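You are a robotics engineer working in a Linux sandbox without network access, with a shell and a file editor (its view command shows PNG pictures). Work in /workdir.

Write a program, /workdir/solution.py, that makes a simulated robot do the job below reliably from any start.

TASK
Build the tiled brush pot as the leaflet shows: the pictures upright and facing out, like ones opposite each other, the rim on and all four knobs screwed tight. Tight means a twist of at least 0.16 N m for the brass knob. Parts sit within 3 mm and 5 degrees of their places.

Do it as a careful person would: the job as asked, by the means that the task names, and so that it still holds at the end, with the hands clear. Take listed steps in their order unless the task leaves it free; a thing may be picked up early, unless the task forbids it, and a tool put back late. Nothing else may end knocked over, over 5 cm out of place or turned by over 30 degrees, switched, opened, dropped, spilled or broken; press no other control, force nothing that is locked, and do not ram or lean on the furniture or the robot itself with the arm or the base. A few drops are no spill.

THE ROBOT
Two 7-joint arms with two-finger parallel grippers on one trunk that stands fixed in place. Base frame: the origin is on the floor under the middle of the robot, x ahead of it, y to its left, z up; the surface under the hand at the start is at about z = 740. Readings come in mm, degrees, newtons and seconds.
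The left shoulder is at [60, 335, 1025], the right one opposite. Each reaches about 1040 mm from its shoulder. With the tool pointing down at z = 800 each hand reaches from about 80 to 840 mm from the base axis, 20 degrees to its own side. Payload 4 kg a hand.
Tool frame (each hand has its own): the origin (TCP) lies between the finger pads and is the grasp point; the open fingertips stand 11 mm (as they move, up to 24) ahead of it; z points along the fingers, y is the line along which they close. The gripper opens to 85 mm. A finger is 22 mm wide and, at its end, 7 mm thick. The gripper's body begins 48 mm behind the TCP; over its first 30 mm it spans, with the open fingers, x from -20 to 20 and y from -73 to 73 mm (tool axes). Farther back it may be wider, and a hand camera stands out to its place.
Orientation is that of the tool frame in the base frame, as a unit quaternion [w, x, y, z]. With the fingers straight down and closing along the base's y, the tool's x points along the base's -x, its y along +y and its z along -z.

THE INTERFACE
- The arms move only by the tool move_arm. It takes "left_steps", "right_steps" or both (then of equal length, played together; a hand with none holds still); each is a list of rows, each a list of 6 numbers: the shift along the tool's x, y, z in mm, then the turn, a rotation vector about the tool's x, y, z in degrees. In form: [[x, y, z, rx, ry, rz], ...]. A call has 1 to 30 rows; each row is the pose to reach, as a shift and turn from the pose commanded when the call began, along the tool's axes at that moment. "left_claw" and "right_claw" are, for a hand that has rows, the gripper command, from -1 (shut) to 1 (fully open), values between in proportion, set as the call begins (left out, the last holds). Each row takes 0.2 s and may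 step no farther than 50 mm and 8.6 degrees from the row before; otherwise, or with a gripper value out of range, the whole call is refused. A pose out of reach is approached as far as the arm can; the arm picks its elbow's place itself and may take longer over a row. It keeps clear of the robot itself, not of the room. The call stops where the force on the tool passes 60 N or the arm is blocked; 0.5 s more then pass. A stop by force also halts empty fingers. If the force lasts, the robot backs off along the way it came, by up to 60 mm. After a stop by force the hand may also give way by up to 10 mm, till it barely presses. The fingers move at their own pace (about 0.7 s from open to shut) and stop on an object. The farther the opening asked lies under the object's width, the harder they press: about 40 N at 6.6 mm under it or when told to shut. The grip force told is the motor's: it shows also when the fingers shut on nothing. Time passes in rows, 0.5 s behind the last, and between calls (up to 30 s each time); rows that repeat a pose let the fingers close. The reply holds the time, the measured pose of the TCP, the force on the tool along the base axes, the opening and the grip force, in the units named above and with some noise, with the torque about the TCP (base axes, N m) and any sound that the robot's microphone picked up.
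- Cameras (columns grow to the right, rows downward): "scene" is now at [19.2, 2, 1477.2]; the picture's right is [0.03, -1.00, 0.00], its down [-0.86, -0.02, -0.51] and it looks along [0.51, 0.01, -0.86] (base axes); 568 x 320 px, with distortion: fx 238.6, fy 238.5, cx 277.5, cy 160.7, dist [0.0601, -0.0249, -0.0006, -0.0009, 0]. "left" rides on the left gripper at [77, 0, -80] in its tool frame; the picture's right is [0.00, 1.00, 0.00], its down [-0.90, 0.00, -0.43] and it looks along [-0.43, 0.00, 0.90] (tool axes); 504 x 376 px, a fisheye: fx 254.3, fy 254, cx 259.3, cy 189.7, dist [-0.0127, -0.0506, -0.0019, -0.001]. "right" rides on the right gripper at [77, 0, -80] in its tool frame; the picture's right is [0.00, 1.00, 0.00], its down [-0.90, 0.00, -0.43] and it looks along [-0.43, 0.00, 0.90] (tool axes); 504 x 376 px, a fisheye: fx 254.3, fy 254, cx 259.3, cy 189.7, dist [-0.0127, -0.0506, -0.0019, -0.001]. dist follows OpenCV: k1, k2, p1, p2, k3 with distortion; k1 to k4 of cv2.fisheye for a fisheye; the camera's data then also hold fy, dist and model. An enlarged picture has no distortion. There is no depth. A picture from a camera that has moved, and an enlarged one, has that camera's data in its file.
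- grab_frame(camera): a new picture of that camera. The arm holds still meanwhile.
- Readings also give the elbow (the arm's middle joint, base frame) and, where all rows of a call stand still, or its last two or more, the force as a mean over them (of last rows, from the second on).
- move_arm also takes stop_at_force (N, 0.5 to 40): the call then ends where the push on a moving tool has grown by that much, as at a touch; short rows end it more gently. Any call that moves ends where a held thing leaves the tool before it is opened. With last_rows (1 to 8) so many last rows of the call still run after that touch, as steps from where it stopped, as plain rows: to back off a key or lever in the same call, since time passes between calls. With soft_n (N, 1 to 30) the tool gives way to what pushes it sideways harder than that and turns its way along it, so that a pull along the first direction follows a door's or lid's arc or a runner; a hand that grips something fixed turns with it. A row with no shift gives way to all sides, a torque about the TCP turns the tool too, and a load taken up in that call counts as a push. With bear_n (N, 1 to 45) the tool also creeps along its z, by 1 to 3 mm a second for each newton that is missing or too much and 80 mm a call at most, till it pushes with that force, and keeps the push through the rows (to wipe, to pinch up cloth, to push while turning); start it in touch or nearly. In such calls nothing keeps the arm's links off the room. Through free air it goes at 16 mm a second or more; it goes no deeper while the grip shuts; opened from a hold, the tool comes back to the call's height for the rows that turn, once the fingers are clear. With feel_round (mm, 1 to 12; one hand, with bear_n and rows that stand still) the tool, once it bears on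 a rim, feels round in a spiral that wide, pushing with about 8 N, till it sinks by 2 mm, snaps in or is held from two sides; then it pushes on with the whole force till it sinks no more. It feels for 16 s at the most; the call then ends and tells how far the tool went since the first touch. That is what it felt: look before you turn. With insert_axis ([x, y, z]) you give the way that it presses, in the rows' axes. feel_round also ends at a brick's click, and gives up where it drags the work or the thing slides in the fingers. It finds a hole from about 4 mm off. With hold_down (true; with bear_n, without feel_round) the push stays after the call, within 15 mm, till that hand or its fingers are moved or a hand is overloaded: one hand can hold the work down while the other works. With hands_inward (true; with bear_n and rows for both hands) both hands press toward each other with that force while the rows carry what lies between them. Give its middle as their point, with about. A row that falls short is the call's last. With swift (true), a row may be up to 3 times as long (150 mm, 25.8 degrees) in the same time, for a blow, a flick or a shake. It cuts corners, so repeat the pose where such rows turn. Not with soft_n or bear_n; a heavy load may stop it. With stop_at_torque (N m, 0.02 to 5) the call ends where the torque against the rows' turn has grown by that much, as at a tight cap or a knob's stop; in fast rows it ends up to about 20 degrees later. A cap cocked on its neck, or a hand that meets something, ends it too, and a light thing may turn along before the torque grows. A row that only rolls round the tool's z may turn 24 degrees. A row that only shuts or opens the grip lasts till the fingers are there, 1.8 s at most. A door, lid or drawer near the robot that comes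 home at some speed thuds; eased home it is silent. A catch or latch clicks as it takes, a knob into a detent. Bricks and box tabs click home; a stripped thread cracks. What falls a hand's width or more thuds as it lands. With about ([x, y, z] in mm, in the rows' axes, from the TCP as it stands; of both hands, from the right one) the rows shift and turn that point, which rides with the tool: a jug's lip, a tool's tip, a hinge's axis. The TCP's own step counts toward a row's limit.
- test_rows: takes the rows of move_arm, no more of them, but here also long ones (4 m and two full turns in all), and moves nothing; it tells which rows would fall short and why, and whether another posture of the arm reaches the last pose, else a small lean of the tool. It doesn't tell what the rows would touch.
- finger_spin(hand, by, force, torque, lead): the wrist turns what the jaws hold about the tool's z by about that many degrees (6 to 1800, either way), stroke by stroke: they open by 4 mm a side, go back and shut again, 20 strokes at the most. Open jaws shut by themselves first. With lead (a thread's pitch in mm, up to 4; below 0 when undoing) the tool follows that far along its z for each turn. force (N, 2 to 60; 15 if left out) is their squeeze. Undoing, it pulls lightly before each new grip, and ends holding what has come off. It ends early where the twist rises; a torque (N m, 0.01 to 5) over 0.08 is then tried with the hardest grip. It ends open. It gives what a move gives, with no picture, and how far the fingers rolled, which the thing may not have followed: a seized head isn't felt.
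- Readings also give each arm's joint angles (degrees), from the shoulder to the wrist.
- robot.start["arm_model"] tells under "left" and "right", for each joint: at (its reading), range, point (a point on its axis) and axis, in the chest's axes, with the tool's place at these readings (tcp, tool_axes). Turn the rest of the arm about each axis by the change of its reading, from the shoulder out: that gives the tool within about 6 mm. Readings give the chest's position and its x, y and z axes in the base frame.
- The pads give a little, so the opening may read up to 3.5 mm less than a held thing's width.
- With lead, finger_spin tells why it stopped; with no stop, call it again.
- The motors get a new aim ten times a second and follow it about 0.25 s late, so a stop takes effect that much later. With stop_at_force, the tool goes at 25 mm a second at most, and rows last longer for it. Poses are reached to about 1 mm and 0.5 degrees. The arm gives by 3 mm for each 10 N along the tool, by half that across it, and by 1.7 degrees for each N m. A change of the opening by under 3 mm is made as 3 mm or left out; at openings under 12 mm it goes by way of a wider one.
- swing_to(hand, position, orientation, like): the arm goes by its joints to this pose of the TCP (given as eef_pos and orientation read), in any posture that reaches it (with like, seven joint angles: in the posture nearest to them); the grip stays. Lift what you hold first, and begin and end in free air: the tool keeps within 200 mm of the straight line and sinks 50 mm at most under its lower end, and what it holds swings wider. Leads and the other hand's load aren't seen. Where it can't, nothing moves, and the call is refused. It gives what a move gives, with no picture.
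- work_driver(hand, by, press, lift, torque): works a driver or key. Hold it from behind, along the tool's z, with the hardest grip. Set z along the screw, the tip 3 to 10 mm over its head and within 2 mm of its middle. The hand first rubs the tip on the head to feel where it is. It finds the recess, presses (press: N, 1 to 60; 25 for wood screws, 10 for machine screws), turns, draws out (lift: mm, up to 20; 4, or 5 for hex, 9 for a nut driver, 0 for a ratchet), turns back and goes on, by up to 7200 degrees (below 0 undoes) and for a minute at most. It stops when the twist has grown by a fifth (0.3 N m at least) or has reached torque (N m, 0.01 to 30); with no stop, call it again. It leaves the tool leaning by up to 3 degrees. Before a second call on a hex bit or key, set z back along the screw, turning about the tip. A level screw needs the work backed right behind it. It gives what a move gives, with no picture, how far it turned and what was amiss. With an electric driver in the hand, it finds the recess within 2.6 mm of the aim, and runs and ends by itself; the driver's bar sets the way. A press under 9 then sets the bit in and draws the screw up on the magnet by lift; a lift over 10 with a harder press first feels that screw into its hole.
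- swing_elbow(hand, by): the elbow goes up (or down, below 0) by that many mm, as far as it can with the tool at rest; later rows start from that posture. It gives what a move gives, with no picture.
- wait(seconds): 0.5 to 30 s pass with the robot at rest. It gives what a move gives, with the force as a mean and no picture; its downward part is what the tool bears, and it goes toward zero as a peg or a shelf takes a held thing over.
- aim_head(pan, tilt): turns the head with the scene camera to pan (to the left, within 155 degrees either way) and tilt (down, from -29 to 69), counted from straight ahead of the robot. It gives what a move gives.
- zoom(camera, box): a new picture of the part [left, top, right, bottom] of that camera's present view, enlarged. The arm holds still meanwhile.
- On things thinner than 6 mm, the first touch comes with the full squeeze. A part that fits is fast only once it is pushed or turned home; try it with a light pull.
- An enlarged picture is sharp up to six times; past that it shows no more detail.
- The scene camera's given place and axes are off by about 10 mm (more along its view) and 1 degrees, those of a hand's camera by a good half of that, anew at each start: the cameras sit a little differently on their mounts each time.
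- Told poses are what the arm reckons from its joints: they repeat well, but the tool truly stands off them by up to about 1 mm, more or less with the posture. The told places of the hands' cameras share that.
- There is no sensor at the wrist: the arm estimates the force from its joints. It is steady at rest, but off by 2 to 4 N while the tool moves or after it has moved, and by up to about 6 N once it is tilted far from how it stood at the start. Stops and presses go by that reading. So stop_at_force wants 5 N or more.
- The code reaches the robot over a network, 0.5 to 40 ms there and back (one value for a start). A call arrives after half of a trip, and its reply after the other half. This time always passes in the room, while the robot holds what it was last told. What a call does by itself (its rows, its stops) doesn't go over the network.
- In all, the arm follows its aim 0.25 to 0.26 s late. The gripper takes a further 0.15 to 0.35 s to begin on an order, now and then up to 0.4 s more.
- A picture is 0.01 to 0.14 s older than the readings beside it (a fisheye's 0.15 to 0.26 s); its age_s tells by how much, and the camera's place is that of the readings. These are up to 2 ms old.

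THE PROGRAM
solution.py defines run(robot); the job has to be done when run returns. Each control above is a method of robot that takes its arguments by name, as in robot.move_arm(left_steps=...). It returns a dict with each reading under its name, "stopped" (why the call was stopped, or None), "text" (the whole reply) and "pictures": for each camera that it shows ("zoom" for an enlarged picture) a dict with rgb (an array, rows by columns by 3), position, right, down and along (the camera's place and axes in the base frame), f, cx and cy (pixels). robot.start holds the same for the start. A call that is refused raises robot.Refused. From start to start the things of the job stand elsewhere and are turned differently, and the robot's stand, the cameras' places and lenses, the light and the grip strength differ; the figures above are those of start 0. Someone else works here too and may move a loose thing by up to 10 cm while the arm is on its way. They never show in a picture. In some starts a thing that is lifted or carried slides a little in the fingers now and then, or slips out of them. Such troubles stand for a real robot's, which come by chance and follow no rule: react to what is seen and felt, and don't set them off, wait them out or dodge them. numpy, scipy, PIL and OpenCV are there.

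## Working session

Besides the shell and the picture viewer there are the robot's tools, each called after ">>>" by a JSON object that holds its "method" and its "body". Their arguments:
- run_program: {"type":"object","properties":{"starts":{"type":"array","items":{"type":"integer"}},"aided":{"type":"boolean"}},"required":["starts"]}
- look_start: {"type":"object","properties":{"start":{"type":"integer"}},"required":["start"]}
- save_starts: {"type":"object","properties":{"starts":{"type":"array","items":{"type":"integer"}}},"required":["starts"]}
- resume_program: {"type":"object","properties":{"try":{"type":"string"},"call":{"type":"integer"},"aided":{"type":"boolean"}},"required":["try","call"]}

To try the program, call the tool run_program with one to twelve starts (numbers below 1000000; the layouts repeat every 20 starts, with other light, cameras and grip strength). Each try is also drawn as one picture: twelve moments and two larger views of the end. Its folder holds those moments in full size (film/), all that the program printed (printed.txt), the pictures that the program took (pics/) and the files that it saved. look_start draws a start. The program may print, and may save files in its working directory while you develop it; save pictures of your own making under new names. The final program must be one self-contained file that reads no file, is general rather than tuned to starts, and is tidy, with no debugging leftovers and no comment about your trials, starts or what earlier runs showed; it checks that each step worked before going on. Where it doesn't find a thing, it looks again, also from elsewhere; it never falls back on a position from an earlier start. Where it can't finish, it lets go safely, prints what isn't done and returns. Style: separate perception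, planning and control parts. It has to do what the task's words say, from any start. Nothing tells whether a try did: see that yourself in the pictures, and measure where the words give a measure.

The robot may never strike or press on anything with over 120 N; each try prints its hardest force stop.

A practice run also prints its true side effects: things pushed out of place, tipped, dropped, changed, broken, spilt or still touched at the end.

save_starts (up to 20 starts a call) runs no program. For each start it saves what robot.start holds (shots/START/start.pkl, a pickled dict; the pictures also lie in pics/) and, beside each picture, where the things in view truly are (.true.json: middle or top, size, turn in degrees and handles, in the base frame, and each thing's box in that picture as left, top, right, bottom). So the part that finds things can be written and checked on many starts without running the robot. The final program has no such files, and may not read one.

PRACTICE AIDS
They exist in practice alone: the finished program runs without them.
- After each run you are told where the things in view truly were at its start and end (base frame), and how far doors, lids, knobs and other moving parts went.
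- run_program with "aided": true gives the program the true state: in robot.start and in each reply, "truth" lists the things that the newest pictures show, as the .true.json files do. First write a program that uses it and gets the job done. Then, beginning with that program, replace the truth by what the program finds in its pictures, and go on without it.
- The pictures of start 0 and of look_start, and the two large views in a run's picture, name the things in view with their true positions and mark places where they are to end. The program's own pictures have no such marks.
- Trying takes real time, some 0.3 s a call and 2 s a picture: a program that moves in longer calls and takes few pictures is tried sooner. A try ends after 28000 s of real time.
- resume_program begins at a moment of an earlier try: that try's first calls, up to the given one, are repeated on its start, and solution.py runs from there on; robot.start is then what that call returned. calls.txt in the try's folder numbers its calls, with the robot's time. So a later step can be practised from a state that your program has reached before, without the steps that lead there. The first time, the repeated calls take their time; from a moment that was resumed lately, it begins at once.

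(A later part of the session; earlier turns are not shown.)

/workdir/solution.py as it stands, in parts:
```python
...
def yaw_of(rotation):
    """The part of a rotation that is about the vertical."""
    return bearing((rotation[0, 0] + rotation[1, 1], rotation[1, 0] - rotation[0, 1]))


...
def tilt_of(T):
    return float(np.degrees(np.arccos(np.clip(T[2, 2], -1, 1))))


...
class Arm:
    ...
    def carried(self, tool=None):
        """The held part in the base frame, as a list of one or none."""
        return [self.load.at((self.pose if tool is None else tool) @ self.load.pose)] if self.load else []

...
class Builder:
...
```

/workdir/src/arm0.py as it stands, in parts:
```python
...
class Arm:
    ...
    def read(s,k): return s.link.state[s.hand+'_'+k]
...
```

```bash
cd /workdir && cat src/parts.py src/geometry.py; ls *.py | tr '\n' ' '
```

```text
# ======================================================================================
# Parts: what the kit, its holders and the gripper look like
# ======================================================================================

PITCH = 45.0  # from the middle of the pot to a rod, along either axis
CORNERS = [(-PITCH, -PITCH), (PITCH, -PITCH), (PITCH, PITCH), (-PITCH, PITCH)]
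PLATE_TOP = 16.4
SOCKET_FLOOR = 12.0
ROD_TIP = 139.0
POST_HEIGHT = 105.0
TILE_HEIGHT = 99.0
RIM_HEIGHT = 12.0
RIM_SEAT = SOCKET_FLOOR + POST_HEIGHT
KNOB_SINK = 4.0  # how far a knob drops over a rod before its thread takes
HOLDER_TOP = 12.0
HOLDER_PLACES = (-93.0, -31.0, 31.0, 93.0)


@dataclass
class Shape:
    """Points along a body's edges, to match with pictures, and boxes that fill the body."""
    points: np.ndarray
    tangents: np.ndarray
    faces: np.ndarray  # the normals on both sides of each point
    sharp: np.ndarray  # sharp edges show even where they are not on the outline
    boxes: np.ndarray  # lowest and highest corner of each box

    def skin(self):
        return skin(self.boxes)

    @classmethod
    def build(cls, edges, boxes, spacing, fewest=1):
        rows = []
        for start, end, one, other, sharp in edges:
            start, end = np.array(start, float), np.array(end, float)
            count = max(fewest, round(np.linalg.norm(end - start) / spacing))
            for share in (np.arange(count) + 0.5) / count:
                rows.append((start + share * (end - start), unit(end - start), (one, other), sharp))
        return cls(*(np.array(column) for column in zip(*rows)), np.array(boxes, float))


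@dataclass(eq=False)
class Part:
    kind: str
    pose: np.ndarray
    shape: Shape = None
    picture: str = None

    def __post_init__(self):
        self.shape = self.shape or SHAPES[self.kind]

    def at(self, new_pose):
        return Part(self.kind, new_pose, self.shape, self.picture)

    @property
    def corners(self):
        return transform(self.pose, box_corners(self.shape.boxes).reshape(-1, 3))

    @property
    def skin(self):
        return transform(self.pose, self.shape.skin)

    @property
    def middle(self):
        return (self.corners.min(0) + self.corners.max(0)) / 2


def box(half_x, half_y, bottom, top, x=0.0, y=0.0):
    return [(x - half_x, y - half_y, bottom), (x + half_x, y + half_y, top)]


def box_corners(boxes):
    return np.array([list(itertools.product(*zip(*one))) for one in boxes])


def skin(boxes):
    """Points spread over the faces of boxes, more closely on small ones."""
    points = []
    for low, high in boxes:
        spacing = np.clip(np.min(high - low) / 2, 6, 24)
        lines = [np.linspace(a, b, int(np.ceil((b - a) / spacing)) + 1) for a, b in zip(low, high)]
        grid = np.array(list(itertools.product(*lines)))
        points.append(grid[np.any((grid == low) | (grid == high), axis=1)])
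    return np.concatenate(points)


def rectangle(half_x, half_y, x=0.0, y=0.0):
    return np.array([(-half_x, -half_y), (half_x, -half_y), (half_x, half_y), (-half_x, half_y)]) + (x, y)


def polygon(radius, sides, x=0.0, y=0.0):
    angles = (np.arange(sides) + 0.5) * 2 * np.pi / sides
    return radius * np.c_[np.cos(angles), np.sin(angles)] + (x, y)


def prism_edges(outline, bottom, top):
    """Edges of an upright prism; the outline runs anticlockwise, or clockwise round a hole."""
    following = np.roll(outline, -1, 0)
    sides = unit(following - outline)
    outward = np.c_[sides[:, 1], -sides[:, 0], np.zeros(len(sides))]
    edges = []
    for i, (a, b) in enumerate(zip(outline, following)):
        edges.append(((*a, top), (*b, top), outward[i], UP, True))
        edges.append(((*a, bottom), (*b, bottom), outward[i], -UP, True))
        bend = np.cross(outward[i - 1], outward[i])[2]
        if bend > 0:
            edges.append(((*a, bottom), (*a, top), outward[i - 1], outward[i], bend > 0.7))
    return edges


def hole_edges(outline, top):
    return [edge for edge in prism_edges(outline[::-1], top - 1, top) if edge[0][2] == top]


def lathe_edges(profile, sides, x=0.0, y=0.0):
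    """Edges of a round body, from the radii and heights of its side; only its top ring is sharp."""
    rings = [np.c_[polygon(radius, sides, x, y), np.full(sides, z)] for radius, z in profile]
    normals = [unit(np.cross(np.roll(low, -1, 0) - low, high - low)) for low, high in zip(rings, rings[1:])]
    normals.append(np.tile(UP, (sides, 1)))
    edges = []
    for level, (low, high) in enumerate(zip(rings, rings[1:])):
        for i in range(sides):
            edges.append((low[i], high[i], normals[level][i - 1], normals[level][i], False))
            edges.append((high[i - 1], high[i], normals[level][i - 1], normals[level + 1][i - 1],
                          high is rings[-1] and profile[-1][0] > 1))
    return edges


def base_shape():
    edges = prism_edges(rectangle(64.4, 64.4), 0, PLATE_TOP)
    boxes = [box(64.4, 64.4, 0, PLATE_TOP)]
    for x, y in CORNERS:
        edges += hole_edges(rectangle(12.65, 12.65, x, y), PLATE_TOP)
        edges += lathe_edges([(2.85, ROD_TIP - depth) for depth in range(11, 0, -2)] + [(2, ROD_TIP)], 20, x, y)
        boxes.append(box(2.1, 2.1, PLATE_TOP, ROD_TIP, x, y))
    return Shape.build(edges, boxes, 4.0)


def post_shape():
    """The grooves are in the +x and +y faces and widen at the top."""
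    side, floor = 11.9, 7.0

    def outline(lip):
        return np.array([(-side, -side), (side, -side), (side, -lip), (floor, -lip), (floor, lip), (side, lip),
                         (side, side), (lip, side), (lip, floor), (-lip, floor), (-lip, side), (-side, side)])

    edges = [edge for edge in prism_edges(outline(4.4), 0, POST_HEIGHT) if edge[0][2] == 0]
    edges += [edge for edge in prism_edges(outline(5.4), 0, POST_HEIGHT) if edge[0][2] > 0]
    edges += hole_edges(polygon(3.7, 12), POST_HEIGHT)
    boxes = [[(x0, y0, 0), (x1, y1, POST_HEIGHT)] for x0, y0, x1, y1 in
             [(-side, -side, floor, floor), (-side, -side, side, -5), (-side, -side, -5, side), (5, 5, side, side)]]
    return Shape.build(edges, boxes, 4.0, fewest=3)


def notch_shape():
    """The outline of the +x groove in the top of a post."""
    outline = [(11, -5.4), (7, -5.4), (7, 5.4), (11, 5.4)]
    edges = [((*a, POST_HEIGHT), (*b, POST_HEIGHT), UP, UP, True) for a, b in zip(outline, outline[1:])]
    return Shape.build(edges, np.zeros((0, 2, 3)), 0.7)


def post_ends_shape():
    """The lips of the grooves at both ends of a post, which tell its top from its foot."""
    edges = []
    for side, (z, inward, lip) in itertools.product((-1, 1), ((0, 1, 4.4), (POST_HEIGHT, -1, 5.5))):
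        wall = (0, -side, 0)
        edges.append(((11.9, side * lip, z), (11.9, side * (lip + 4.4) / 2, z + 2 * inward), (1, 0, 0), wall, True))
        edges.append(((7.6, side * lip, z), (11.9, side * lip, z), -inward * UP, wall, True))
    edges += [(*(np.take(vector, (1, 0, 2)) for vector in edge[:4]), True) for edge in edges]
    return Shape.build(edges, post_shape().boxes, 0.4)


def tile_shape():
    """The picture is on the -y face."""
    edges = prism_edges(rectangle(37.25, 3.45), 0.2, TILE_HEIGHT - 0.5)
    return Shape.build(edges, [box(37.25, 3.45, 0, TILE_HEIGHT - 0.5)], 5.0, fewest=12)


def rim_shape():
    edges = prism_edges(rectangle(60, 60), 0, RIM_HEIGHT) + prism_edges(rectangle(35, 35)[::-1], 0, RIM_HEIGHT)
    for x, y in CORNERS:
        edges += hole_edges(polygon(3.8, 12, x, y), RIM_HEIGHT)
    boxes = [box(60, 12.5, 0, RIM_HEIGHT, y=side) for side in (-47.5, 47.5)]
    boxes += [box(12.5, 60, 0, RIM_HEIGHT, x=side) for side in (-47.5, 47.5)]
    return Shape.build(edges, boxes, 4.0)


def knob_shape():
    """A narrow foot, a twelve-sided collar and a dome."""
    dome = [(10.3, 13.3), (8.5, 16.4), (6.35, 17.9), (3.2, 19.0), (0.3, 19.4)]
    edges = prism_edges(polygon(11.0, 12), 4.15, 13.3) + lathe_edges(dome, 24)
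    underside = prism_edges(polygon(7.0, 24), 0, 4.15) + prism_edges(polygon(3.3, 16)[::-1], 0, 1)
    edges += [edge for edge in underside if edge[0][2] == 0]
    boxes = [box(10, 4.3, 4.2, 13.3), box(4.3, 10, 4.2, 13.3), box(7.4, 7.4, 4.2, 14), box(5, 5, 0, 17), box(3, 3, 0, 18.5)]
    return Shape.build(edges, boxes, 1.2)


def plain_shape(half_x, half_y, height, spacing):
    return Shape.build(prism_edges(rectangle(half_x, half_y), 0, height), [box(half_x, half_y, 0, height)], spacing, 2)


def holder_shape(half_width, fixture):
    edges = prism_edges(rectangle(half_width, 125), 0, HOLDER_TOP)
    boxes = [box(half_width, 125, 0, HOLDER_TOP)] + [box(*fixture, y=y) for y in HOLDER_PLACES]
    return Shape.build(edges, boxes, 5.0)


def leaflet_shape():
    """A tent card that rises at 60 degrees from a foot line along y."""
    levels = np.arange(0, 280, 20)
    return block_shape([box(160 - z / 1.75, 212, z, z + 20, x=157) for z in levels])


def block_shape(boxes):
    """A body that only hides things or stands in the way."""
    return Shape(np.zeros((0, 3)), np.zeros((0, 3)), np.zeros((0, 2, 3)), np.zeros(0, bool), np.array(boxes, float))


SHAPES = {
    'base': base_shape(), 'post': post_shape(), 'tile': tile_shape(), 'rim': rim_shape(), 'knob': knob_shape(),
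    'stand': holder_shape(35, (3, 3, HOLDER_TOP, 34)), 'rack': holder_shape(47.5, (30, 10, HOLDER_TOP, 38)),
    'leaflet': leaflet_shape(), 'notch': notch_shape(), 'post ends': post_ends_shape(),
}


def seats(kind, place):
    """The poses, in the frame of the pot's base, in which a part fills one of the four places."""
    quarter = upright(0, 0, 0, 90 * place)
    if kind == 'post':
        return [quarter @ upright(-PITCH, -PITCH, SOCKET_FLOOR)]
    if kind == 'tile':
        return [quarter @ upright(0, -PITCH, PLATE_TOP)]
    if kind == 'rim':
        return [upright(0, 0, RIM_SEAT, yaw) for yaw in range(0, 360, 90)]
    return [quarter @ upright(-PITCH, -PITCH, ROD_TIP - KNOB_SINK, yaw) for yaw in range(0, 360, 30)]


def seat_of(part, base):
    """The place in the pot that a part fills and its seat there, or None."""
    for place in range(4):
        for seat in seats(part.kind, place):
            distance, angle = difference(base.pose @ seat, part.pose)
            if distance < 3.0 and (tilt_of(part.pose) < 10 if part.kind == 'knob' else angle < 5):
                return place, seat
    return None


def fingertip_reach(opening):
    """How far the fingertips stand ahead of the TCP; each finger swings on a link."""
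    return float(np.sqrt(57.5 ** 2 - (opening / 2 - 5.7) ** 2) - 33.2)


@functools.lru_cache(maxsize=None)
def gripper_shape(opening):
    """Fingers, knuckles, body, cameras and wrist, in the tool frame."""
    tip, half = fingertip_reach(opening), opening / 2
    boxes = [box(19, 72, -92, -48), box(39, 42, -150, -92), box(13, 17, -123, -84, x=-40),
             box(30, 18, -130, -76, x=70), box(22, 40, -168, -140, x=58), box(46, 46, -350, -150)]
    for side in (-1, 1):
        boxes.append(box(11, 3.75, tip - 38, tip, y=side * (half + 3.75)))
        boxes.append(box(13, 5, tip - 38, tip - 12, y=side * (half + 12)))
        boxes.append(box(19, 16, -48, tip - 38, y=side * (half + 17)))
    return block_shape(boxes)


class Solids:
    """The boxes of several parts."""

    def __init__(self, parts):
        self.parts = parts
        rows = [(part.pose[:3, :3], transform(part.pose, one.mean(0)), (one[1] - one[0]) / 2)
                for part in parts for one in part.shape.boxes]
        self.axes = np.reshape([row[0] for row in rows], (-1, 3, 3))
        self.middles, self.halves = (np.reshape([row[k] for row in rows], (-1, 3)) for k in (1, 2))
        self.extents = np.einsum('nij,nj->ni', np.abs(self.axes), self.halves)

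    def skin(self):
        return np.concatenate([part.skin for part in self.parts])

    def spikes(self):
        """Points along the rods and pegs, which are thin enough to pass between the points of a skin."""
        thin = np.all(self.halves[:, :2] < 3.1, axis=1) & (self.halves[:, 2] > 10)
        spans = self.axes[thin, :, 2] * self.halves[thin, 2:]
        return np.reshape(self.middles[thin] + np.linspace(-0.95, 0.95, 20)[:, None, None] * spans, (-1, 3))

    def near(self, points, distance):
        low, high = points.min(0) - distance, points.max(0) + distance
        return np.all((self.middles - self.extents < high) & (self.middles + self.extents > low), axis=1)

    def clearance(self, points, enough=35.0):
        """From the points to the nearest box; below zero inside one."""
        near = self.near(points, enough) if len(points) else np.zeros(0, bool)
        if not near.any():
            return enough
        points = points[points[:, 2] < (self.middles + self.extents)[near, 2].max() + enough]
        outside = np.abs((points - self.middles[near, None]) @ self.axes[near]) - self.halves[near, None]
        distances = np.linalg.norm(np.maximum(outside, 0), axis=2) + np.minimum(outside.max(2), 0)
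        return min(enough, float(distances.min()))

    def hide(self, points, eye, margin):
        """Whether a box, grown by the margin, lies between each point and the eye."""
        near = self.near(np.r_[points, [eye]], 1.0)
        start = (points - self.middles[near, None]) @ self.axes[near]
        ray = (eye - points) @ self.axes[near]
        ray[np.abs(ray) < 1e-9] = 1e-9
        halves = self.halves[near, None] + margin
        one, other = (-halves - start) / ray, (halves - start) / ray
        enter, leave = np.minimum(one, other).max(2), np.maximum(one, other).min(2)
        return ((enter < leave) & (leave > 0) & (leave < 1)).any(0)


@functools.lru_cache(maxsize=None)
def gripper_body(opening):
    return Solids([Part('gripper', np.eye(4), gripper_shape(opening))])
import contextlib
import functools
import heapq
import itertools
from dataclasses import dataclass, replace

import cv2
import numpy as np
from scipy import ndimage
from scipy.optimize import least_squares
from scipy.spatial.transform import Rotation

# ======================================================================================
# Geometry: poses are 4 x 4 matrices in the base frame, in millimetres and degrees
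# ======================================================================================

TABLE_Z = 740.0
UP = np.array([0.0, 0.0, 1.0])
POINT_DOWN = np.diag([-1.0, 1.0, -1.0])


def pose(position=(0.0, 0.0, 0.0), rotation=None):
    result = np.eye(4)
    result[:3, 3] = position
    if rotation is not None:
        result[:3, :3] = rotation
    return result


def turn(vector):
    return cv2.Rodrigues(np.radians(np.asarray(vector, float)))[0]


def turn_vector(rotation):
    return Rotation.from_matrix(rotation[:3, :3]).as_rotvec(degrees=True)


def upright(x, y, z, yaw=0.0):
    return pose((x, y, z), turn([0, 0, yaw]))


def tool_pose(position, yaw, lean=0.0):
    """A tool that points down; a positive lean swings its tip towards its camera's side."""
    return pose(position, turn([0, 0, yaw]) @ POINT_DOWN @ turn([0, lean, 0]))


def inverse(T):
    return np.linalg.inv(T)


def transform(T, points):
    return np.asarray(points, float) @ T[:3, :3].T + T[:3, 3]


def shifted(T, offset):
    return pose(T[:3, 3] + offset, T[:3, :3])


def raised(T, height):
    return shifted(T, UP * height)


def backed(T, distance):
    return T @ pose((0, 0, -distance))


def at_height(T, z):
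    return raised(T, z - T[2, 3])


def wrap(angle, period=360.0):
    return (angle + period / 2) % period - period / 2


def bearing(vector):
    return float(np.degrees(np.arctan2(vector[1], vector[0])))


def yaw_of(rotation):
    """The part of a rotation that is about the vertical."""
    return bearing((rotation[0, 0] + rotation[1, 1], rotation[1, 0] - rotation[0, 1]))


def tool_yaw(T):
    return yaw_of(T[:3, :3] @ POINT_DOWN)


def tilt_of(T):
    return float(np.degrees(np.arccos(np.clip(T[2, 2], -1, 1))))


def tool_tilt(T):
    return 180 - tilt_of(T)


def difference(a, b):
    """The distance and the angle between two poses."""
    off = inverse(a) @ b
    return float(np.linalg.norm(off[:3, 3])), float(np.linalg.norm(turn_vector(off)))


def flat_distance(a, b):
    return float(np.linalg.norm(a[:2, 3] - b[:2, 3]))


def unit(vectors):
    return vectors / (np.linalg.norm(vectors, axis=-1, keepdims=True) + 1e-12)
armdev.py base_lib.py build.py dev.py dump.py ed.py final_a.py lay.py main.py meas.py mont.py probe009.py pv.py solution.py sv.py t0.py t1.py t10.py t11.py t12.py t13.py t14.py t15.py t16.py t17.py t18.py t19.py t2.py t20.py t21.py t22.py t23.py t24.py t25.py t26.py t27.py t28.py t29.py t3.py t30.py t31.py t32.py t33.py t34.py t35.py t36.py t37.py t38.py t39.py t4.py t40.py t41.py t42.py t5.py t6.py t7.py t8.py t9.py tab.py 
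```

```bash
cd /workdir && cat build.py ev.sh lg.sh; cat src/exp11.py src/exp10.py; cat dev.py | head -60; ls runs | sed 's/_start.*//' | uniq -c | tail -20
```

```text
import sys,os
mods=['head','geometry','parts','edges','survey','strays','planning','regrip','control','job']+sys.argv[1:]
open('/workdir/solution.py','w').write(''.join(open(f'/workdir/src/{m}.py').read() for m in mods if os.path.exists(f'/workdir/src/{m}.py')))
#!/bin/bash
grep -v "fit#" runs/$1/log.txt | grep "TAG\|PRINT\|set_right\|put_down\|REC\|GAP.*False\|> pick\|test_rows\|swing_" | cut -c1-${2:-200}
#!/bin/bash
# short log: no fits
grep -v "fit#" runs/$1/log.txt | sed -n "${2:-1},${3:-\$}p" | cut -c1-${4:-210}
_ss = screwing_stretch
def screwing_stretch(base): return _ss(base) + 30
MOST_STEPS = 4
traced(Builder, 'draw_base_nearer')
def _run(robot):
    link = Link(robot)
    for hand in SIDES:
        A = Arm(link, hand)
        log('NOTE', hand, A.pose[:3, 3], 'tilt', tool_tilt(A.pose), 'yaw', tool_yaw(A.pose), A.yaw, A.reading('joint angles'), A.opening, A.reading('force'), A.reading('elbow'), 'stretch', np.linalg.norm(wrist_offset(hand, A.pose)))
    A = min((Arm(link, h) for h in SIDES), key=lambda a: a.pose[2, 3])
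    log('NOTE', [t for t in robot.start['truth'] if 'knob' in t['name']])
    def ok(rows):
        try: link.call('move_arm', **{A.hand + '_steps': rows + [[0, 0, 0, 0, 0, 0], [900, 0, 0, 0, 0, 0]]}); return 'moved'
        except Refusal as e: return str(e)[22:30]
    for tilt in (0.05, 0.1, 0.2, 0.3, 0.5, 0.8, 1.2, 2, 4): log('NOTE tilt', tilt, ok([[0, 0, 0, tilt, 0, 12]]))
    for s in (0.1, 0.2, 0.3, 0.5, 1, 2, 4, 10): log('NOTE shift x', s, ok([[s, 0, 0, 0, 0, 12]]), 'z', ok([[0, 0, s, 0, 0, 12]]))
import pickle,sys,time,json,os
for m in ('geometry','parts','edges','survey','strays','planning','regrip'):
    if os.path.exists(f'/workdir/src/{m}.py'): exec(compile(open(f'/workdir/src/{m}.py').read(),m,'exec'))
from dump import sheet
np.set_printoptions(precision=2,suppress=True,linewidth=160)
def mkview(s,err=np.eye(4)):
    p=s['pic']; R=np.c_[p['right'],p['down'],p['along']]; U,_,V=np.linalg.svd(R)
    return View(cv2.imdecode(p['png'],1).astype(np.float32),pose(p['position'],U@V)@err,p['f'],np.array([p['cx'],p['cy']]),[Part('gripper',s['tool'],gripper_shape(s['width']))])
KIND={'pot base':'base','grooved post':'post','tall fish tile':'tile','tall flower tile':'tile','square rim':'rim','brass knob':'knob','peg stand':'stand','tile rack':'rack'}
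def truth_parts(tr): return [Part(KIND[t['name']],upright(*t['centre'][:2],t['foot_top_z'][0],t['yaw'])) for t in tr if t['name'] in KIND]
def overlay(view,parts,others=(),sc=1):
    im=np.ascontiguousarray(cv2.resize(np.clip(view.image,0,255).astype(np.uint8),None,fx=sc,fy=sc,interpolation=cv2.INTER_CUBIC))
    e=read_edges(parts,[view],others,3.0)
    if e is None: return im
    tol=np.hypot(.25,.8*e.grain); o,c=e.nearest(np.zeros(len(tol)),1.5*tol); ok=(abs(o)<1.5*tol)&(c>.2)
    for u,k in zip((view.project(e.points)[0]+.5)*sc-.5,ok): cv2.circle(im,(int(u[0]*16),int(u[1]*16)),18,(0,255,0) if k else (255,0,255),-1,cv2.LINE_AA,4)
    return im
def moved(parts,m): return [p.at(m.motion@p.pose) for p in parts]
def load(s): return pickle.load(open(f'/workdir/runs/009_start{s}/shots.pkl','rb'))
def dbg(run):
    import glob
    return pickle.load(open(glob.glob(f'/workdir/runs/{run}/dbg.pkl')[0],'rb'))
def dview(D,i):
    s=D['views'][i]
    return View(cv2.imdecode(s['png'],1).astype(np.float32),s['camera'],s['focal'],s['centre'],[Part('gripper',s['tool'],gripper_shape(round(s['width'])))]+[Part(*l) for l in s['load']])
def dfit(D,k):
    f=D['fits'][k]; return [Part(*p) for p in f['parts']],[dview(D,i) for i in f['views']],f['slack'],[Part(*p) for p in f['others']],f['frame']
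      1 020
      1 021
      1 022
      1 023
     12 024
      1 025
      1 026
      4 027
      4 028
      6 029
      1 030
      1 031
      1 032
      1 033
      1 034
      5 035
      1 036
      4 037
      6 038
      6 039
```

```bash
cd /workdir && cat > src/exp12.py <<'EOF'
_steps = Builder.steps_left
Builder.steps_left = lambda self: [s for s in _steps(self) if s[0] in ('post', 'tile')]
MOST_SETBACKS = 2
_check = Arm.check_load
def check_load(self):
    r = _check(self)
    p = self.carried()[0]
    ts = [t for t in STATE['truth'] if KIND.get(t['name']) == p.kind]
    t = min(ts, key=lambda t: np.linalg.norm(t['centre'] - p.middle)) if ts else None
    log('LOAD', p.kind, r, 'v', len(STATE['views']) - 1, 'mid', p.middle, 'tilt', round(tilt_of(p.pose), 1), 'yaw', round(yaw_of(p.pose), 1), '| truth', t and (t['centre'] - p.middle, t['tilt'], t['yaw']))
    return r
Arm.check_load = check_load
EOF
python build.py debug exp12 && python -c "import ast;ast.parse(open('solution.py').read())"
```

```text
(no output)
```

>>> {"method": "run_program", "body": {"starts": [76], "aided": true}}

```text
start 76: the program ran to its end; ended at 775 s after 500 calls; force stops 0; side effects: none; picture: runs/040_start76/film.png
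truly, at the start (base frame, mm): pot base middle [506.0, 100.0, 809.0], turned 180.0 degrees; grooved post middle [303.0, 259.0, 804.0], turned -97.0 degrees; tall fish tile middle [393.0, -252.0, 802.0], turned -60.0 degrees; grooved post middle [364.0, 251.0, 804.0], turned -7.0 degrees; tall flower tile middle [446.0, -221.0, 802.0], turned -60.0 degrees; grooved post middle [426.0, 243.0, 804.0], turned -97.0 degrees; tall fish tile middle [500.0, -190.0, 802.0], turned -60.0 degrees; grooved post middle [487.0, 235.0, 804.0], turned 173.0 degrees; tall flower tile middle [554.0, -159.0, 802.0], turned -60.0 degrees; square rim middle [362.0, 399.0, 746.0], turned 13.0 degrees; brass knob middle [299.0, -139.0, 749.0], turned -63.0 degrees; brass knob middle [529.0, -67.0, 749.0], turned 21.0 degrees; brass knob middle [278.0, -62.0, 749.0], turned -53.0 degrees; brass knob middle [309.0, -261.0, 749.0], turned -144.0 degrees; tile rack middle [473.0, -205.0, 759.0], turned -60.0 degrees; peg stand middle [395.0, 247.0, 757.0], turned -97.0 degrees
truly, at the end (base frame, mm): pot base middle [506.0, 93.0, 809.0], turned -178.0 degrees; grooved post middle [460.0, 137.0, 804.0], turned -88.0 degrees; tall fish tile middle [505.0, 138.0, 807.0], turned -178.0 degrees; grooved post middle [553.0, 49.0, 804.0], turned 93.0 degrees; tall flower tile middle [550.0, 95.0, 807.0], turned 92.0 degrees; grooved post middle [463.0, 47.0, 804.0], turned 1.0 degrees; tall fish tile middle [508.0, 48.0, 807.0], turned 1.0 degrees; grooved post middle [550.0, 140.0, 804.0], turned -178.0 degrees; tall flower tile middle [462.0, 93.0, 807.0], turned -88.0 degrees; square rim middle [362.0, 399.0, 746.0], turned 13.0 degrees; brass knob middle [299.0, -139.0, 749.0], turned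 -63.0 degrees; brass knob middle [529.0, -67.0, 749.0], turned 21.0 degrees; brass knob middle [278.0, -62.0, 749.0], turned -53.0 degrees; brass knob middle [309.0, -261.0, 749.0], turned -144.0 degrees; unfired yellow dish middle [371.0, 640.0, 750.0], turned -95.0 degrees; unfired yellow dish middle [284.0, 640.0, 750.0], turned -83.0 degrees
[122|203] Looking again: the post slipped out of the fingers.
[336|496] Looking again: the tile does not go into its seat.
[356|525] Looking again: the tile is not where it was put.
[500|775] The pot is built; its knobs bore twists of [0.0, 0.0, 0.0, 0.0] N m.
end t 775.0 calls 500 pictures 128 cpu 80 MB 485
```

```bash
cd /workdir && grep -n "LOAD\|GAP\|PRINT\|> pick\|REC\|put_down" runs/040_start76/log.txt | cut -c1-230 | sed -n 1,90p
```

```text
98:[61|106] > pick ('left', 'post', array([488.9, 234.8, 752.4]), 2, 'tilt', 0)
118:[73|129] LOAD post True v 27 mid [486.5 235.3 839.8] tilt 0.4 yaw 172.3 | truth (array([ 0.5, -0.3,  0.2]), 0, 173.0)
133:[77|133] LOAD post True v 29 mid [531.6 144.3 964.2] tilt 0.1 yaw 179.6 | truth (array([-0.6, -0.3, -0.2]), 0, 180.0)
142:[84|147] GAP post True 1.0 1
149:[87|150] > pick ('left', 'post', array([365.4, 251.1, 752.4]), 1, 'tilt', 0)
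166:[96|160] LOAD post True v 32 mid [364.1 250.8 840.2] tilt 0.4 yaw -7.1 | truth (array([-0.1,  0.2, -0.2]), 0, -7.0)
182:[101|167] LOAD post True v 34 mid [550.4  54.8 962.4] tilt 0.3 yaw 89.9 | truth (array([-0.4,  0.2,  0.6]), 0, 90.0)
190:[107|181] GAP post True 0.3 1
197:[110|183] > pick ('left', 'post', array([426.7, 243.1, 752.8]), 0, 'tilt', 0)
214:[119|198] LOAD post True v 37 mid [426.6 242.6 839.8] tilt 0.2 yaw -97.6 | truth (array([-0.6,  0.4,  0.2]), 0, -97.0)
221:[122|203] PRINT Looking again: the post slipped out of the fingers.
308:[157|264] REC post None [436.6 188.4 792.4] tilt 0 [52, 53, 54] | truth ('grooved post', [436.0, 188.0, 792.0], 0, -68.0)
319:[157|264] > pick ('right', 'post', array([436.6, 188.4, 739.9]), 0, 'tilt', 0)
336:[166|276] LOAD post True v 56 mid [436.4 188.6 827.9] tilt 0.1 yaw -68.0 | truth (array([-0.4,  0.4,  0.1]), 0, -68.0)
352:[171|282] LOAD post True v 58 mid [462.1  54.  963.3] tilt 0.1 yaw -0.1 | truth (array([-1.1, -0. , -0.3]), 0, 0.0)
361:[178|296] GAP post True 0.4 1
368:[181|299] > pick ('right', 'post', array([304.3, 259. , 752.4]), 3, 'tilt', 0)
385:[190|312] LOAD post True v 61 mid [303.6 259.1 839.8] tilt 0.6 yaw -97.5 | truth (array([-0.6, -0.1,  0.2]), 1, -98.0)
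402:[196|317] LOAD post True v 63 mid [462.7 125.4 963.7] tilt 0.2 yaw -90.2 | truth (array([-0.7, -0.4,  0.3]), 0, -90.0)
413:[205|333] GAP post True 0.2 1
420:[208|336] > pick ('right', 'tile', array([ 393.9, -251.6,  752.8]), 2, 'tilt', 0)
438:[218|349] LOAD tile True v 66 mid [ 394.7 -250.8  842.3] tilt 0.5 yaw -60.2 | truth (array([-1.7, -0.2, -0.3]), 0, -60.0)
457:[226|360] LOAD tile True v 68 mid [509.3 145.9 961. ] tilt 0.6 yaw 179.6 | truth (array([-1.3,  0.1, -1. ]), 1, 180.0)
469:[236|379] GAP tile True 1.3 1
476:[239|383] > pick ('right', 'tile', array([ 501.2, -189.8,  752.6]), 0, 'tilt', 0)
491:[246|392] LOAD tile True v 71 mid [ 501.8 -189.   841.7] tilt 0.5 yaw -60.1 | truth (array([-0.8, -0. , -0.7]), 0, -60.0)
510:[254|402] LOAD tile True v 73 mid [507.4  54.1 961.1] tilt 0.8 yaw -0.3 | truth (array([-1.4, -0.1, -1.1]), 1, 0.0)
522:[264|420] GAP tile True 0.8 1
529:[267|422] > pick ('right', 'tile', array([ 447.4, -220.9,  752.7]), 1, 'tilt', 15)
544:[274|432] LOAD tile True v 76 mid [ 453.  -228.7  816.7] tilt 1.0 yaw -60.4 | truth (array([-6. ,  8.7, 25.3]), 0, -60.0)
563:[282|443] LOAD tile True v 78 mid [553.5  97.7 982.2] tilt 3.0 yaw 90.8 | truth (array([-0.5, -7.7,  3.8]), 1, 91.0)
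579:[290|452] LOAD tile True v 79 mid [548.   96.3 911.6] tilt 3.1 yaw 89.5 | truth (array([ -1. , -14.3,  12.4]), 14, 90.0)
581:[291|453] GAP tile False 105.3 1
595:[296|456] LOAD tile True v 81 mid [552.4 100.2 962.8] tilt 0.5 yaw 89.8 | truth (array([ -1.4, -13.2,  11.2]), 18, 91.0)
607:[300|461] LOAD tile True v 82 mid [551.6  95.8 916.7] tilt 7.0 yaw 89.9 | truth (array([ -0.6, -14.8,   8.3]), 10, 91.0)
625:[310|472] LOAD tile True v 83 mid [552.8 108.5 871.8] tilt 4.9 yaw 91.1 | truth (array([ -1.8, -26.5,  47.2]), 36, 91.0)
642:[319|481] LOAD tile True v 84 mid [552.8  94.7 856.5] tilt 2.5 yaw 90.2 | truth (array([ -1.8, -20.7,  50.5]), 42, 90.0)
658:[327|488] LOAD tile True v 85 mid [552.8  98.6 857.2] tilt 0.4 yaw 91.1 | truth (array([ -2.8, -23.6,  48.8]), 40, 90.0)
673:[334|494] LOAD tile True v 86 mid [549.6 102.  871.6] tilt 2.6 yaw 88.4 | truth (array([ -3.6, -25. ,  38.4]), 39, 89.0)
675:[335|494] GAP tile False 69.8 5
677:[336|496] PRINT Looking again: the tile does not go into its seat.
678:[336|496] > put_down 
686:[337|496] LOAD tile True v 87 mid [553.  112.6 920.2] tilt 4.3 yaw 92.2 | truth (array([ -2. , -30.6,  39.8]), 37, 91.0)
698:[342|503] LOAD tile True v 88 mid [ 542.3 -373.9  846.9] tilt 2.2 yaw 53.8 | truth (array([-13.3, -18.1,  24.1]), 41, 55.0)
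716:[356|525] REC None [89, 90, 91] | truth ('tall flower tile', [561.0, -349.0, 777.0], 90, -33.0)
718:[356|525] PRINT Looking again: the tile is not where it was put.
783:[392|589] REC None [106, 107, 108] | truth ('tall fish tile', [506.0, 139.0, 807.0], 0, -177.0)
813:[403|620] REC tile flower [ 561.7 -348.4  777.8] tilt 90 [109, 110, 111] | truth ('tall flower tile', [561.0, -349.0, 777.0], 90, -33.0)
834:[414|654] > put_down 
842:[415|654] LOAD tile True v 113 mid [ 562.8 -348.5  798.2] tilt 89.7 yaw 57.0 | truth (array([-0.8, -0.5, -1.2]), 90, 140.0)
854:[420|660] LOAD tile True v 114 mid [ 605.  -368.9  828.4] tilt 0.1 yaw 26.2 | truth (array([-1. , -0.1, -1.4]), 0, 26.0)
873:[435|682] REC tile flower [ 603.6 -369.6  789.9] tilt 0 [115, 116, 117] | truth ('tall flower tile', [603.0, -370.0, 790.0], 0, 26.0)
875:[435|682] < put_down 
879:[435|682] > pick ('right', 'tile', array([ 603.6, -369.8,  740.7]), 1, 'tilt', 15)
896:[444|696] LOAD tile True v 119 mid [ 604.6 -369.8  830.9] tilt 0.1 yaw 26.4 | truth (array([-1.6, -0.2, -1.9]), 0, 26.0)
912:[449|702] LOAD tile True v 121 mid [554.6  75.5 960.6] tilt 0.1 yaw 92.8 | truth (array([-1.6, -0.5, -1.6]), 0, 93.0)
924:[459|719] GAP tile True 3.9 1
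931:[462|722] > pick ('right', 'tile', array([ 556. , -157.5,  752.5]), 3, 'tilt', 0)
948:[471|733] LOAD tile True v 124 mid [ 555.8 -158.8  842.5] tilt 0.5 yaw -60.1 | truth (array([-1.8, -0.2, -0.5]), 0, -60.0)
967:[479|741] LOAD tile True v 126 mid [463.4  93.4 959.8] tilt 0.2 yaw -87.4 | truth (array([-0.4, -0.4,  0.2]), 1, -87.0)
984:[494|763] GAP tile True 0.7 1
993:[500|775] PRINT The pot is built; its knobs bore twists of [0.0, 0.0, 0.0, 0.0] N m.
```

```bash
cd /workdir && sed -n 529,612p runs/040_start76/log.txt | cut -c1-220
```

```text
[267|422] > pick ('right', 'tile', array([ 447.4, -220.9,  752.7]), 1, 'tilt', 15)
[268|426]       move_a r 12 {} [ 447.9 -221.   898. ] F [-0.6  0.3 -1.9] w 29.9 g 0.0 j [ 71  34  65 112 -22  48 -56] Mz -0.08  
[269|426]   fit#233 match_near_first/locate tilex1 v75x1 s0.49 d[ 0.6 -0.2  0.5] r[-0.5 -0.3  0.1] vs truth [ 1.7 -0.1  0.4] yaw 0.1
[269|426]   fit#234 pick/g tilex1 v75x1 s0.50 d[ 0.  -0.   0.1] r[-0. -0. -0.] vs truth [ 1.7 -0.1  0.5] yaw 0.1
[270|426]       move_a r 1 {} [ 447.6 -221.2  884.3] F [ 0.3 -0.9 -0.4] w 29.9 g 0.0 j [ 70  36  64 113 -23  46 -56] Mz 0.03  
[271|429]       move_a r 9 {'stop_at_force': 8.0} [ 447.4 -220.4  844.7] F [ 0.8  0.6 -0.6] w 29.9 g 0.0 j [ 67  39  58 116 -28  39 -54] Mz 0.02  | tile [ -1.4  -0.6 -42.7] z752 y-60 t0 base[180.0]
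[272|430]       move_a r 1 {'right_claw': -1.0} [ 447.1 -220.7  844.8] F [-0.5  0.  -0.3] w 6.8 g 37.0 j [ 67  39  58 116 -28  39 -54] Mz 0.04  | tile [ -0.1   0.7 -42.8] z752 y-60 t0 base[180.0]
[273|432]       move_a r 7 {} [ 447.  -220.5  885.4] F [-0.7 -0.9 -1.4] w 6.8 g 37.0 j [ 71  35  63 113 -23  45 -57] Mz -0.09  | tile [  0.    0.5 -43.4] z792 y-60 t0 base[180.0]
[274|432]   fit#235 near tilex1 v76x1 s0.42 d[ 4.8 -7.3 -1.6] r[ 0.6  0.6 -0.1] vs truth [ 5.4 -8.2 -0.5] yaw -0.1
[274|432]   fit#236 near tilex1 v76x1 s0.42 d[ 4.8 -7.3 -1.6] r[ 0.6  0.6 -0.1] vs truth [ 5.4 -8.2 -0.5] yaw -0.1
[274|432]   fit#237 near tilex1 v76x1 s0.32 d[ 4.  -3.4  4.4] r[-3.6 -3.5 -0. ] vs truth [ 4.6 -4.4 -1.5] yaw -0.0
[274|432]   fit#238 near tilex1 v76x1 s0.47 d[  5.2  -7.9 -12.2] r[ 0.3 -0.  -0.3] vs truth [  5.8  -8.9 -25.2] yaw -0.4
[274|432]   fit#239 near tilex1 v76x1 s0.47 d[ 5.3 -7.9 -5.3] r[ 0.3 -0.1 -0.4] vs truth [  5.9  -8.8 -25.2] yaw -0.4
[274|432]   fit#240 near tilex1 v76x1 s0.48 d[ 5.4 -7.8  1.7] r[ 0.4 -0.2 -0.4] vs truth [  6.   -8.7 -25.3] yaw -0.4
[274|432]   fit#241 near tilex1 v76x1 s0.32 d[ 0.4  0.6 -0.3] r[0.7 0.5 0. ] vs truth [ 1.  -0.4  0.7] yaw 0.0
[274|432] LOAD tile True v 76 mid [ 453.  -228.7  816.7] tilt 1.0 yaw -60.4 | truth (array([-6. ,  8.7, 25.3]), 0, -60.0)
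[274|432] < pick True
[274|432] > mount 
[275|433]       move_a r 1 {} [ 446.8 -220.5  915.8] F [-2.2  0.2 -3.5] w 6.8 g 37.0 j [ 74  33  68 111 -21  50 -58] Mz 0.09  | tile [  0.2   0.5 -42.8] z823 y-60 t0 base[180.0]
[276|438]       move_a r 22 {} [478.2 -62.5 915. ] F [-0.1 -1.4 -3.7] w 6.8 g 36.0 j [ 27  28   6  97 -22  50  81] Mz -0.13  | tile [ -0.2  -1.5 -43. ] z822 y91 t1 base[180.0]
[277|438]       move_a r 1 {} [476.7 -62.1 900.2] F [ 0.  -0.1 -2.8] w 6.8 g 37.0 j [ 27  29   5  98 -22  48  82] Mz -0.02  | tile [  0.3  -0.9 -43.2] z807 y91 t1 base[180.0]
[278|440]       move_a r 5 {} [ 476.5  -62.1 1045.1] F [ 0.3  0.7 -2.6] w 6.8 g 37.0 j [ 29  20   8  82 -18  71  74] Mz -0.02  | tile [  0.5  -0.9 -43.1] z952 y91 t1 base[180.0]
[279|442]       move_a r 6 {} [ 551.8   91.3 1043.8] F [-1.1 -0.2 -2.6] w 6.8 g 37.0 j [ 37  41   6  47 -17  82  59] Mz -0.09  | tile [  0.2  -1.3 -43.8] z950 y91 t1 base[180.0]
[280|443]       move_a r 3 {} [ 551.8   91.2 1030. ] F [-1.  -0.7 -1.5] w 6.8 g 37.0 j [ 37  42   8  49 -18  80  61] Mz -0.04  | tile [  0.2  -1.2 -44. ] z936 y91 t1 base[180.0]
[281|443]   fit#242 match_near_first/follow_pot basex7 v77x1 s0.38 d[-0.1 -0.5 -0.1] r[ 0.   0.  -0.7] vs truth [2.  0.4 1.3] yaw 179.8
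[281|443]   fit#243 match_near_first/follow_pot basex7 v77x1 s0.38 d[-0.1 -0.5 -0.1] r[ 0.   0.  -0.7] vs truth [2.  0.4 1.3] yaw 179.8
[281|443]   fit#244 follow_pot basex1 v77x1 s0.51 d[-0.2  0.3  0. ] r[ 0.1 -0.   0.1] vs truth [1.8 0.7 1.3] yaw 180.0
[282|443]   fit#245 near tilex1 v78x1 s0.40 d[ 1.6 -0.4  6.1] r[ 0.  -0.9  1. ] vs truth [  0.4  10.1 -18.7] yaw 0.6
[282|443]   fit#246 near tilex1 v78x1 s0.43 d[ 0.9  6.4 -2.2] r[ 2.6  0.5 -0.1] vs truth [ 0.2  7.8 -0.6] yaw -0.1
[282|443]   fit#247 near tilex1 v78x1 s0.43 d[1.3 6.3 1.5] r[ 2.7 -0.1 -0.2] vs truth [ 0.5  7.7 -3.8] yaw -0.2
[282|443]   fit#248 near tilex1 v78x1 s0.35 d[3.7 6.4 6.7] r[ 2.9 -3.  -0.3] vs truth [ 2.9  7.8 -5.6] yaw -0.3
[282|443]   fit#249 near tilex1 v78x1 s0.36 d[ 2.2  5.8 -8.5] r[ 3.5 -2.4 -0.2] vs truth [  1.4   7.2 -27.8] yaw -0.2
[282|443]   fit#250 near tilex1 v78x1 s0.36 d[ 2.2  5.8 -1.6] r[ 3.5 -2.4 -0.2] vs truth [  1.4   7.2 -27.9] yaw -0.2
[282|443]   fit#251 near tilex1 v78x1 s0.30 d[ 0.4 -0.4  1.8] r[-0.  -0.1  0.3] vs truth [ -0.8  10.1 -23. ] yaw -0.1
[282|443] LOAD tile True v 78 mid [553.5  97.7 982.2] tilt 3.0 yaw 90.8 | truth (array([-0.5, -7.7,  3.8]), 1, 91.0)
[283|445]       move_a r 4 {} [550.3  95.2 987.1] F [-0.8  0.  -1.9] w 6.8 g 37.0 j [ 39  44   8  52 -17  77  59] Mz -0.07  | tile [ -0.3  -3.2 -43.1] z892 y90 t4 base[180.0]
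[284|446]       move_a r 4 {} [550.6  87.6 972.7] F [-2.   2.3  9.7] w 6.8 g 38.0 j [ 34  41   5  63 -22  66  66] Mz -0.03  | tile [  0.4   1.4 -42.7] z879 y90 t2 base[180.0]
[285|447]       move_a r 3 {} [550.4  86.4 958.5] F [1.3 2.7 7.1] w 6.8 g 37.0 j [ 34  41   4  64 -22  65  67] Mz 0.04  | tile [ -0.4  -4.4 -39.5] z862 y91 t14 base[180.0]
[286|448]       move_a r 1 {} [550.7  85.  958.6] F [1.8 2.9 3.2] w 6.8 g 36.0 j [ 34  41   4  64 -22  65  66] Mz 0.16  | tile [  0.3  -4.  -39.6] z862 y90 t14 base[180.0]
[287|449]       move_a r 1 {} [548.5  86.7 960.4] F [-0.2  2.8  0.9] w 6.8 g 37.0 j [ 34  41   4  64 -22  65  66] Mz -0.07  | tile [ -0.5  -4.7 -39.4] z864 y90 t14 base[180.0]
[287|449]    homed [-1.9  1.1 -1.2] ang [ 0.2  0.3 -0.2]
[288|450]       move_a r 5 {'stop_at_force': 6.0} [547.5  87.6 962.5] F [-1.3  3.8  1.9] w 6.8 g 37.0 j [ 34  41   4  64 -22  65  66] Mz -0.24 STOP | tile [ -0.5  -4.6 -39.5] z866 y90 t14 base[180.0]
[289|452]       move_a r 6 {'stop_at_force': 6.0} [547.3  86.5 962.6] F [0.7 0.8 1.6] w 6.8 g 37.0 j [ 34  41   4  64 -21  65  66] Mz -0.18 STOP | tile [ -0.3  -4.5 -38.6] z866 y90 t14 base[180.0]
[290|452]   fit#252 near tilex1 v79x1 s0.46 d[-0.4 -0.2 -3.8] r[-4.  -0.2 -0.6] vs truth [  1.   14.3 -12.4] yaw -0.5
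[290|452]   fit#253 near tilex1 v79x1 s0.44 d[ 0.7  5.2 -1.6] r[-2.3  0.3 -0.6] vs truth [ 0.8 13.  -5.2] yaw -0.3
[290|452]   fit#254 near tilex1 v79x1 s0.43 d[1.1 6.1 4.7] r[-1.4 -0.1 -0.6] vs truth [ 1.2 13.9 -5.9] yaw -0.4
[290|452]   fit#255 near tilex1 v79x1 s0.39 d[ 0.4  6.8 -1.5] r[-1.4 -0.2 -0.7] vs truth [  0.5  14.6 -19.1] yaw -0.5
[290|452]   fit#256 near tilex1 v79x1 s0.34 d[0.9 7.  0.8] r[-1.4 -1.  -0.5] vs truth [  1.   14.9 -23.8] yaw -0.3
[290|452]   fit#257 near tilex1 v79x1 s0.33 d[ 2.5  7.9 -8.6] r[-1.4 -1.2 -0. ] vs truth [  2.6  15.7 -40.2] yaw 0.3
[290|452]   fit#258 near tilex1 v79x1 s0.37 d[-0.5  3.5 -0.3] r[ 0.4  0.1 -0.5] vs truth [ 0.9 18.  -9. ] yaw -0.5
[290|452] LOAD tile True v 79 mid [548.   96.3 911.6] tilt 3.1 yaw 89.5 | truth (array([ -1. , -14.3,  12.4]), 14, 90.0)
[291|453]       move_a r 1 {} [546.3  85.6 962.9] F [-0.3  1.1  0.9] w 6.8 g 37.0 j [ 34  41   4  64 -21  65  66] Mz -0.19  | tile [ -0.3  -4.6 -38.9] z866 y90 t15 base[180.0]
[291|453] GAP tile False 105.3 1
[292|454]       move_a r 4 {} [550.7  95.7 987. ] F [ 0.3  1.4 -3.5] w 6.8 g 37.0 j [ 39  44   7  51 -16  77  59] Mz -0.2  | tile [  0.3  -9.7 -38. ] z889 y90 t21 base[180.0]
[293|455]       move_a r 1 {} [ 550.3   95.1 1011.1] F [ 1.   0.8 -1.5] w 6.8 g 36.0 j [ 38  44   7  48 -16  81  58] Mz -0.03  | tile [ -0.3  -9.1 -38.1] z913 y90 t21 base[180.0]
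[294|456]       move_a r 3 {} [ 551.5   93.6 1013.5] F [ 1.3  1.1 -2.7] w 6.8 g 37.0 j [ 36  42   6  52 -18  77  60] Mz -0.01  | tile [ -0.5  -6.6 -38.5] z916 y91 t18 base[180.0]
[295|456]   fit#259 match_near_first/follow_pot basex7 v80x1 s0.40 d[-0.1 -0.1 -0.8] r[ 0.   0.  -0.3] vs truth [1.7 0.7 0.5] yaw 179.7
[295|456]   fit#260 match_near_first/follow_pot basex7 v80x1 s0.40 d[-0.1 -0.  -0.8] r[ 0.   0.  -0.3] vs truth [1.7 0.7 0.5] yaw 179.7
[295|456]   fit#261 follow_pot basex1 v80x1 s0.49 d[-0.1  0.   0.1] r[-0.  -0.   0.2] vs truth [1.6 0.7 0.6] yaw 179.8
[296|456]   fit#262 near tilex1 v81x1 s0.48 d[ 0.2 -0.1  6.3] r[-0.   0.1  0.2] vs truth [ 1.5 13.2 -5.7] yaw -1.1
[296|456]   fit#263 near tilex1 v81x1 s0.48 d[ 0.5  5.9 -2.8] r[-1.4  0.4 -0.6] vs truth [ 1.  13.2 -5.7] yaw -1.0
[296|456]   fit#264 near tilex1 v81x1 s0.43 d[0.9 4.5 5. ] r[-2.9 -0.  -0.5] vs truth [ 1.3 11.9 -4.8] yaw -1.0
[296|456]   fit#265 near tilex1 v81x1 s0.45 d[ 1.5  5.8 -1.1] r[-1.4 -1.5 -0.7] vs truth [  1.9  13.1 -17.9] yaw -1.1
[296|456]   fit#266 near tilex1 v81x1 s0.25 d[ 1.8  7.6 -0.4] r[ 0.8 -1.5  0.6] vs truth [  2.2  15.  -24.2] yaw 0.2
[296|456]   fit#267 near tilex1 v81x1 s0.35 d[ 0.5 10.4 -5.7] r[ 4.  -0.2  1. ] vs truth [  0.9  17.8 -36.5] yaw 0.6
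[296|456]   fit#268 near tilex1 v81x1 s0.51 d[-0.  -0.1  0.8] r[-0.  -0.   0.1] vs truth [  1.4  13.2 -11.2] yaw -1.2
[296|456] LOAD tile True v 81 mid [552.4 100.2 962.8] tilt 0.5 yaw 89.8 | truth (array([ -1.4, -13.2,  11.2]), 18, 91.0)
[297|458]       move_a r 3 {} [550.3  91.9 989.2] F [ 0.1  1.1 -1.9] w 6.8 g 37.0 j [ 36  42   5  56 -18  73  62] Mz -0.01  | tile [ -0.3  -5.9 -39.2] z892 y91 t17 base[180.0]
[298|459]       move_a r 4 {} [550.9  82.7 964.4] F [ 0.1  0.3 -1.4] w 6.8 g 37.0 j [ 30  40   1  67 -24  62  70] Mz -0.03  | tile [ -0.9  -1.7 -39.4] z869 y91 t10 base[180.0]
[298|459]    homed [0.  0.1 1.3] ang [-0.   0.1  0.2]
[299|461]       move_a r 6 {'stop_at_force': 6.0} [551.3  83.  964.3] F [ 0.3  0.2 -0.8] w 6.8 g 37.0 j [ 30  40   1  67 -24  62  70] Mz -0.05 STOP | tile [ -0.3  -2.  -39.3] z869 y91 t10 base[180.0]
[300|461]   fit#269 near tilex1 v82x1 s0.45 d[ 0.1 -1.7  5.3] r[-1.2 -0.   0.2] vs truth [ 0.9 13.3 -4.8] yaw -0.9
[300|461]   fit#270 near tilex1 v82x1 s0.43 d[ 0.4  6.7 -4.2] r[-1.1  0.1 -0.8] vs truth [ 0.3 14.9 -6.8] yaw -1.1
[300|461]   fit#271 near tilex1 v82x1 s0.46 d[ 0.2  7.2 -3. ] r[-1.4  0.1 -0.6] vs truth [  0.1  15.3 -12.6] yaw -0.9
[300|461]   fit#272 near tilex1 v82x1 s0.43 d[0.2 7.5 1. ] r[-1.4 -0.1 -0.5] vs truth [  0.1  15.7 -15.5] yaw -0.8
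[300|461]   fit#273 near tilex1 v82x1 s0.43 d[ 2.   9.5 -8.1] r[-1.3 -1.1  0.2] vs truth [  1.9  17.7 -31.7] yaw 0.0
[300|461]   fit#274 near tilex1 v82x1 s0.38 d[ 1.9 10.3 -7.6] r[-1.3 -1.1 -0.3] vs truth [  1.8  18.5 -38.2] yaw -0.5
[300|461]   fit#275 near tilex1 v82x1 s0.47 d[-0.2 -0.2  1.9] r[ 0.   0.  -0.1] vs truth [ 0.6 14.8 -8.3] yaw -1.1
[300|461] LOAD tile True v 82 mid [551.6  95.8 916.7] tilt 7.0 yaw 89.9 | truth (array([ -0.6, -14.8,   8.3]), 10, 91.0)
[301|462]       move_a r 1 {} [551.4  83.2 964.2] F [-0.4 -0.5  6.4] w 6.8 g 37.0 j [ 30  40   1  67 -24  62  70] Mz -0.02  | tile [ -0.4  -2.2 -39.2] z869 y91 t11 base[180.0]
[302|462]       move_a r 1 {} [550.9  85.  963. ] F [-2.9 -1.6  8.1] w 6.8 g 36.0 j [ 30  40   1  67 -24  62  70] Mz -0.15  | tile [  0.1  -2.  -39. ] z868 y91 t12 base[180.0]
[303|463]       move_a r 1 {} [550.4  84.9 962.9] F [-1.   1.6  9.8] w 6.8 g 37.0 j [ 30  40   0  68 -24  61  70] Mz -0.1  | tile [ -0.4  -1.9 -38.9] z868 y91 t12 base[180.0]
[304|464]       move_a r 1 {} [550.2  85.4 962.6] F [-0.4  3.6 10.1] w 6.8 g 37.0 j [ 30  40   0  68 -24  61  70] Mz -0.05  | tile [ -0.2  -2.4 -38.6] z867 y91 t12 base[180.0]
[305|465]       move_a r 1 {} [550.8  84.7 962.8] F [-0.1  4.3 15.1] w 6.8 g 37.0 j [ 30  40   0  67 -24  61  70] Mz -0.09  | tile [  0.2  -2.7 -38.8] z868 y91 t12 base[180.0]
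```

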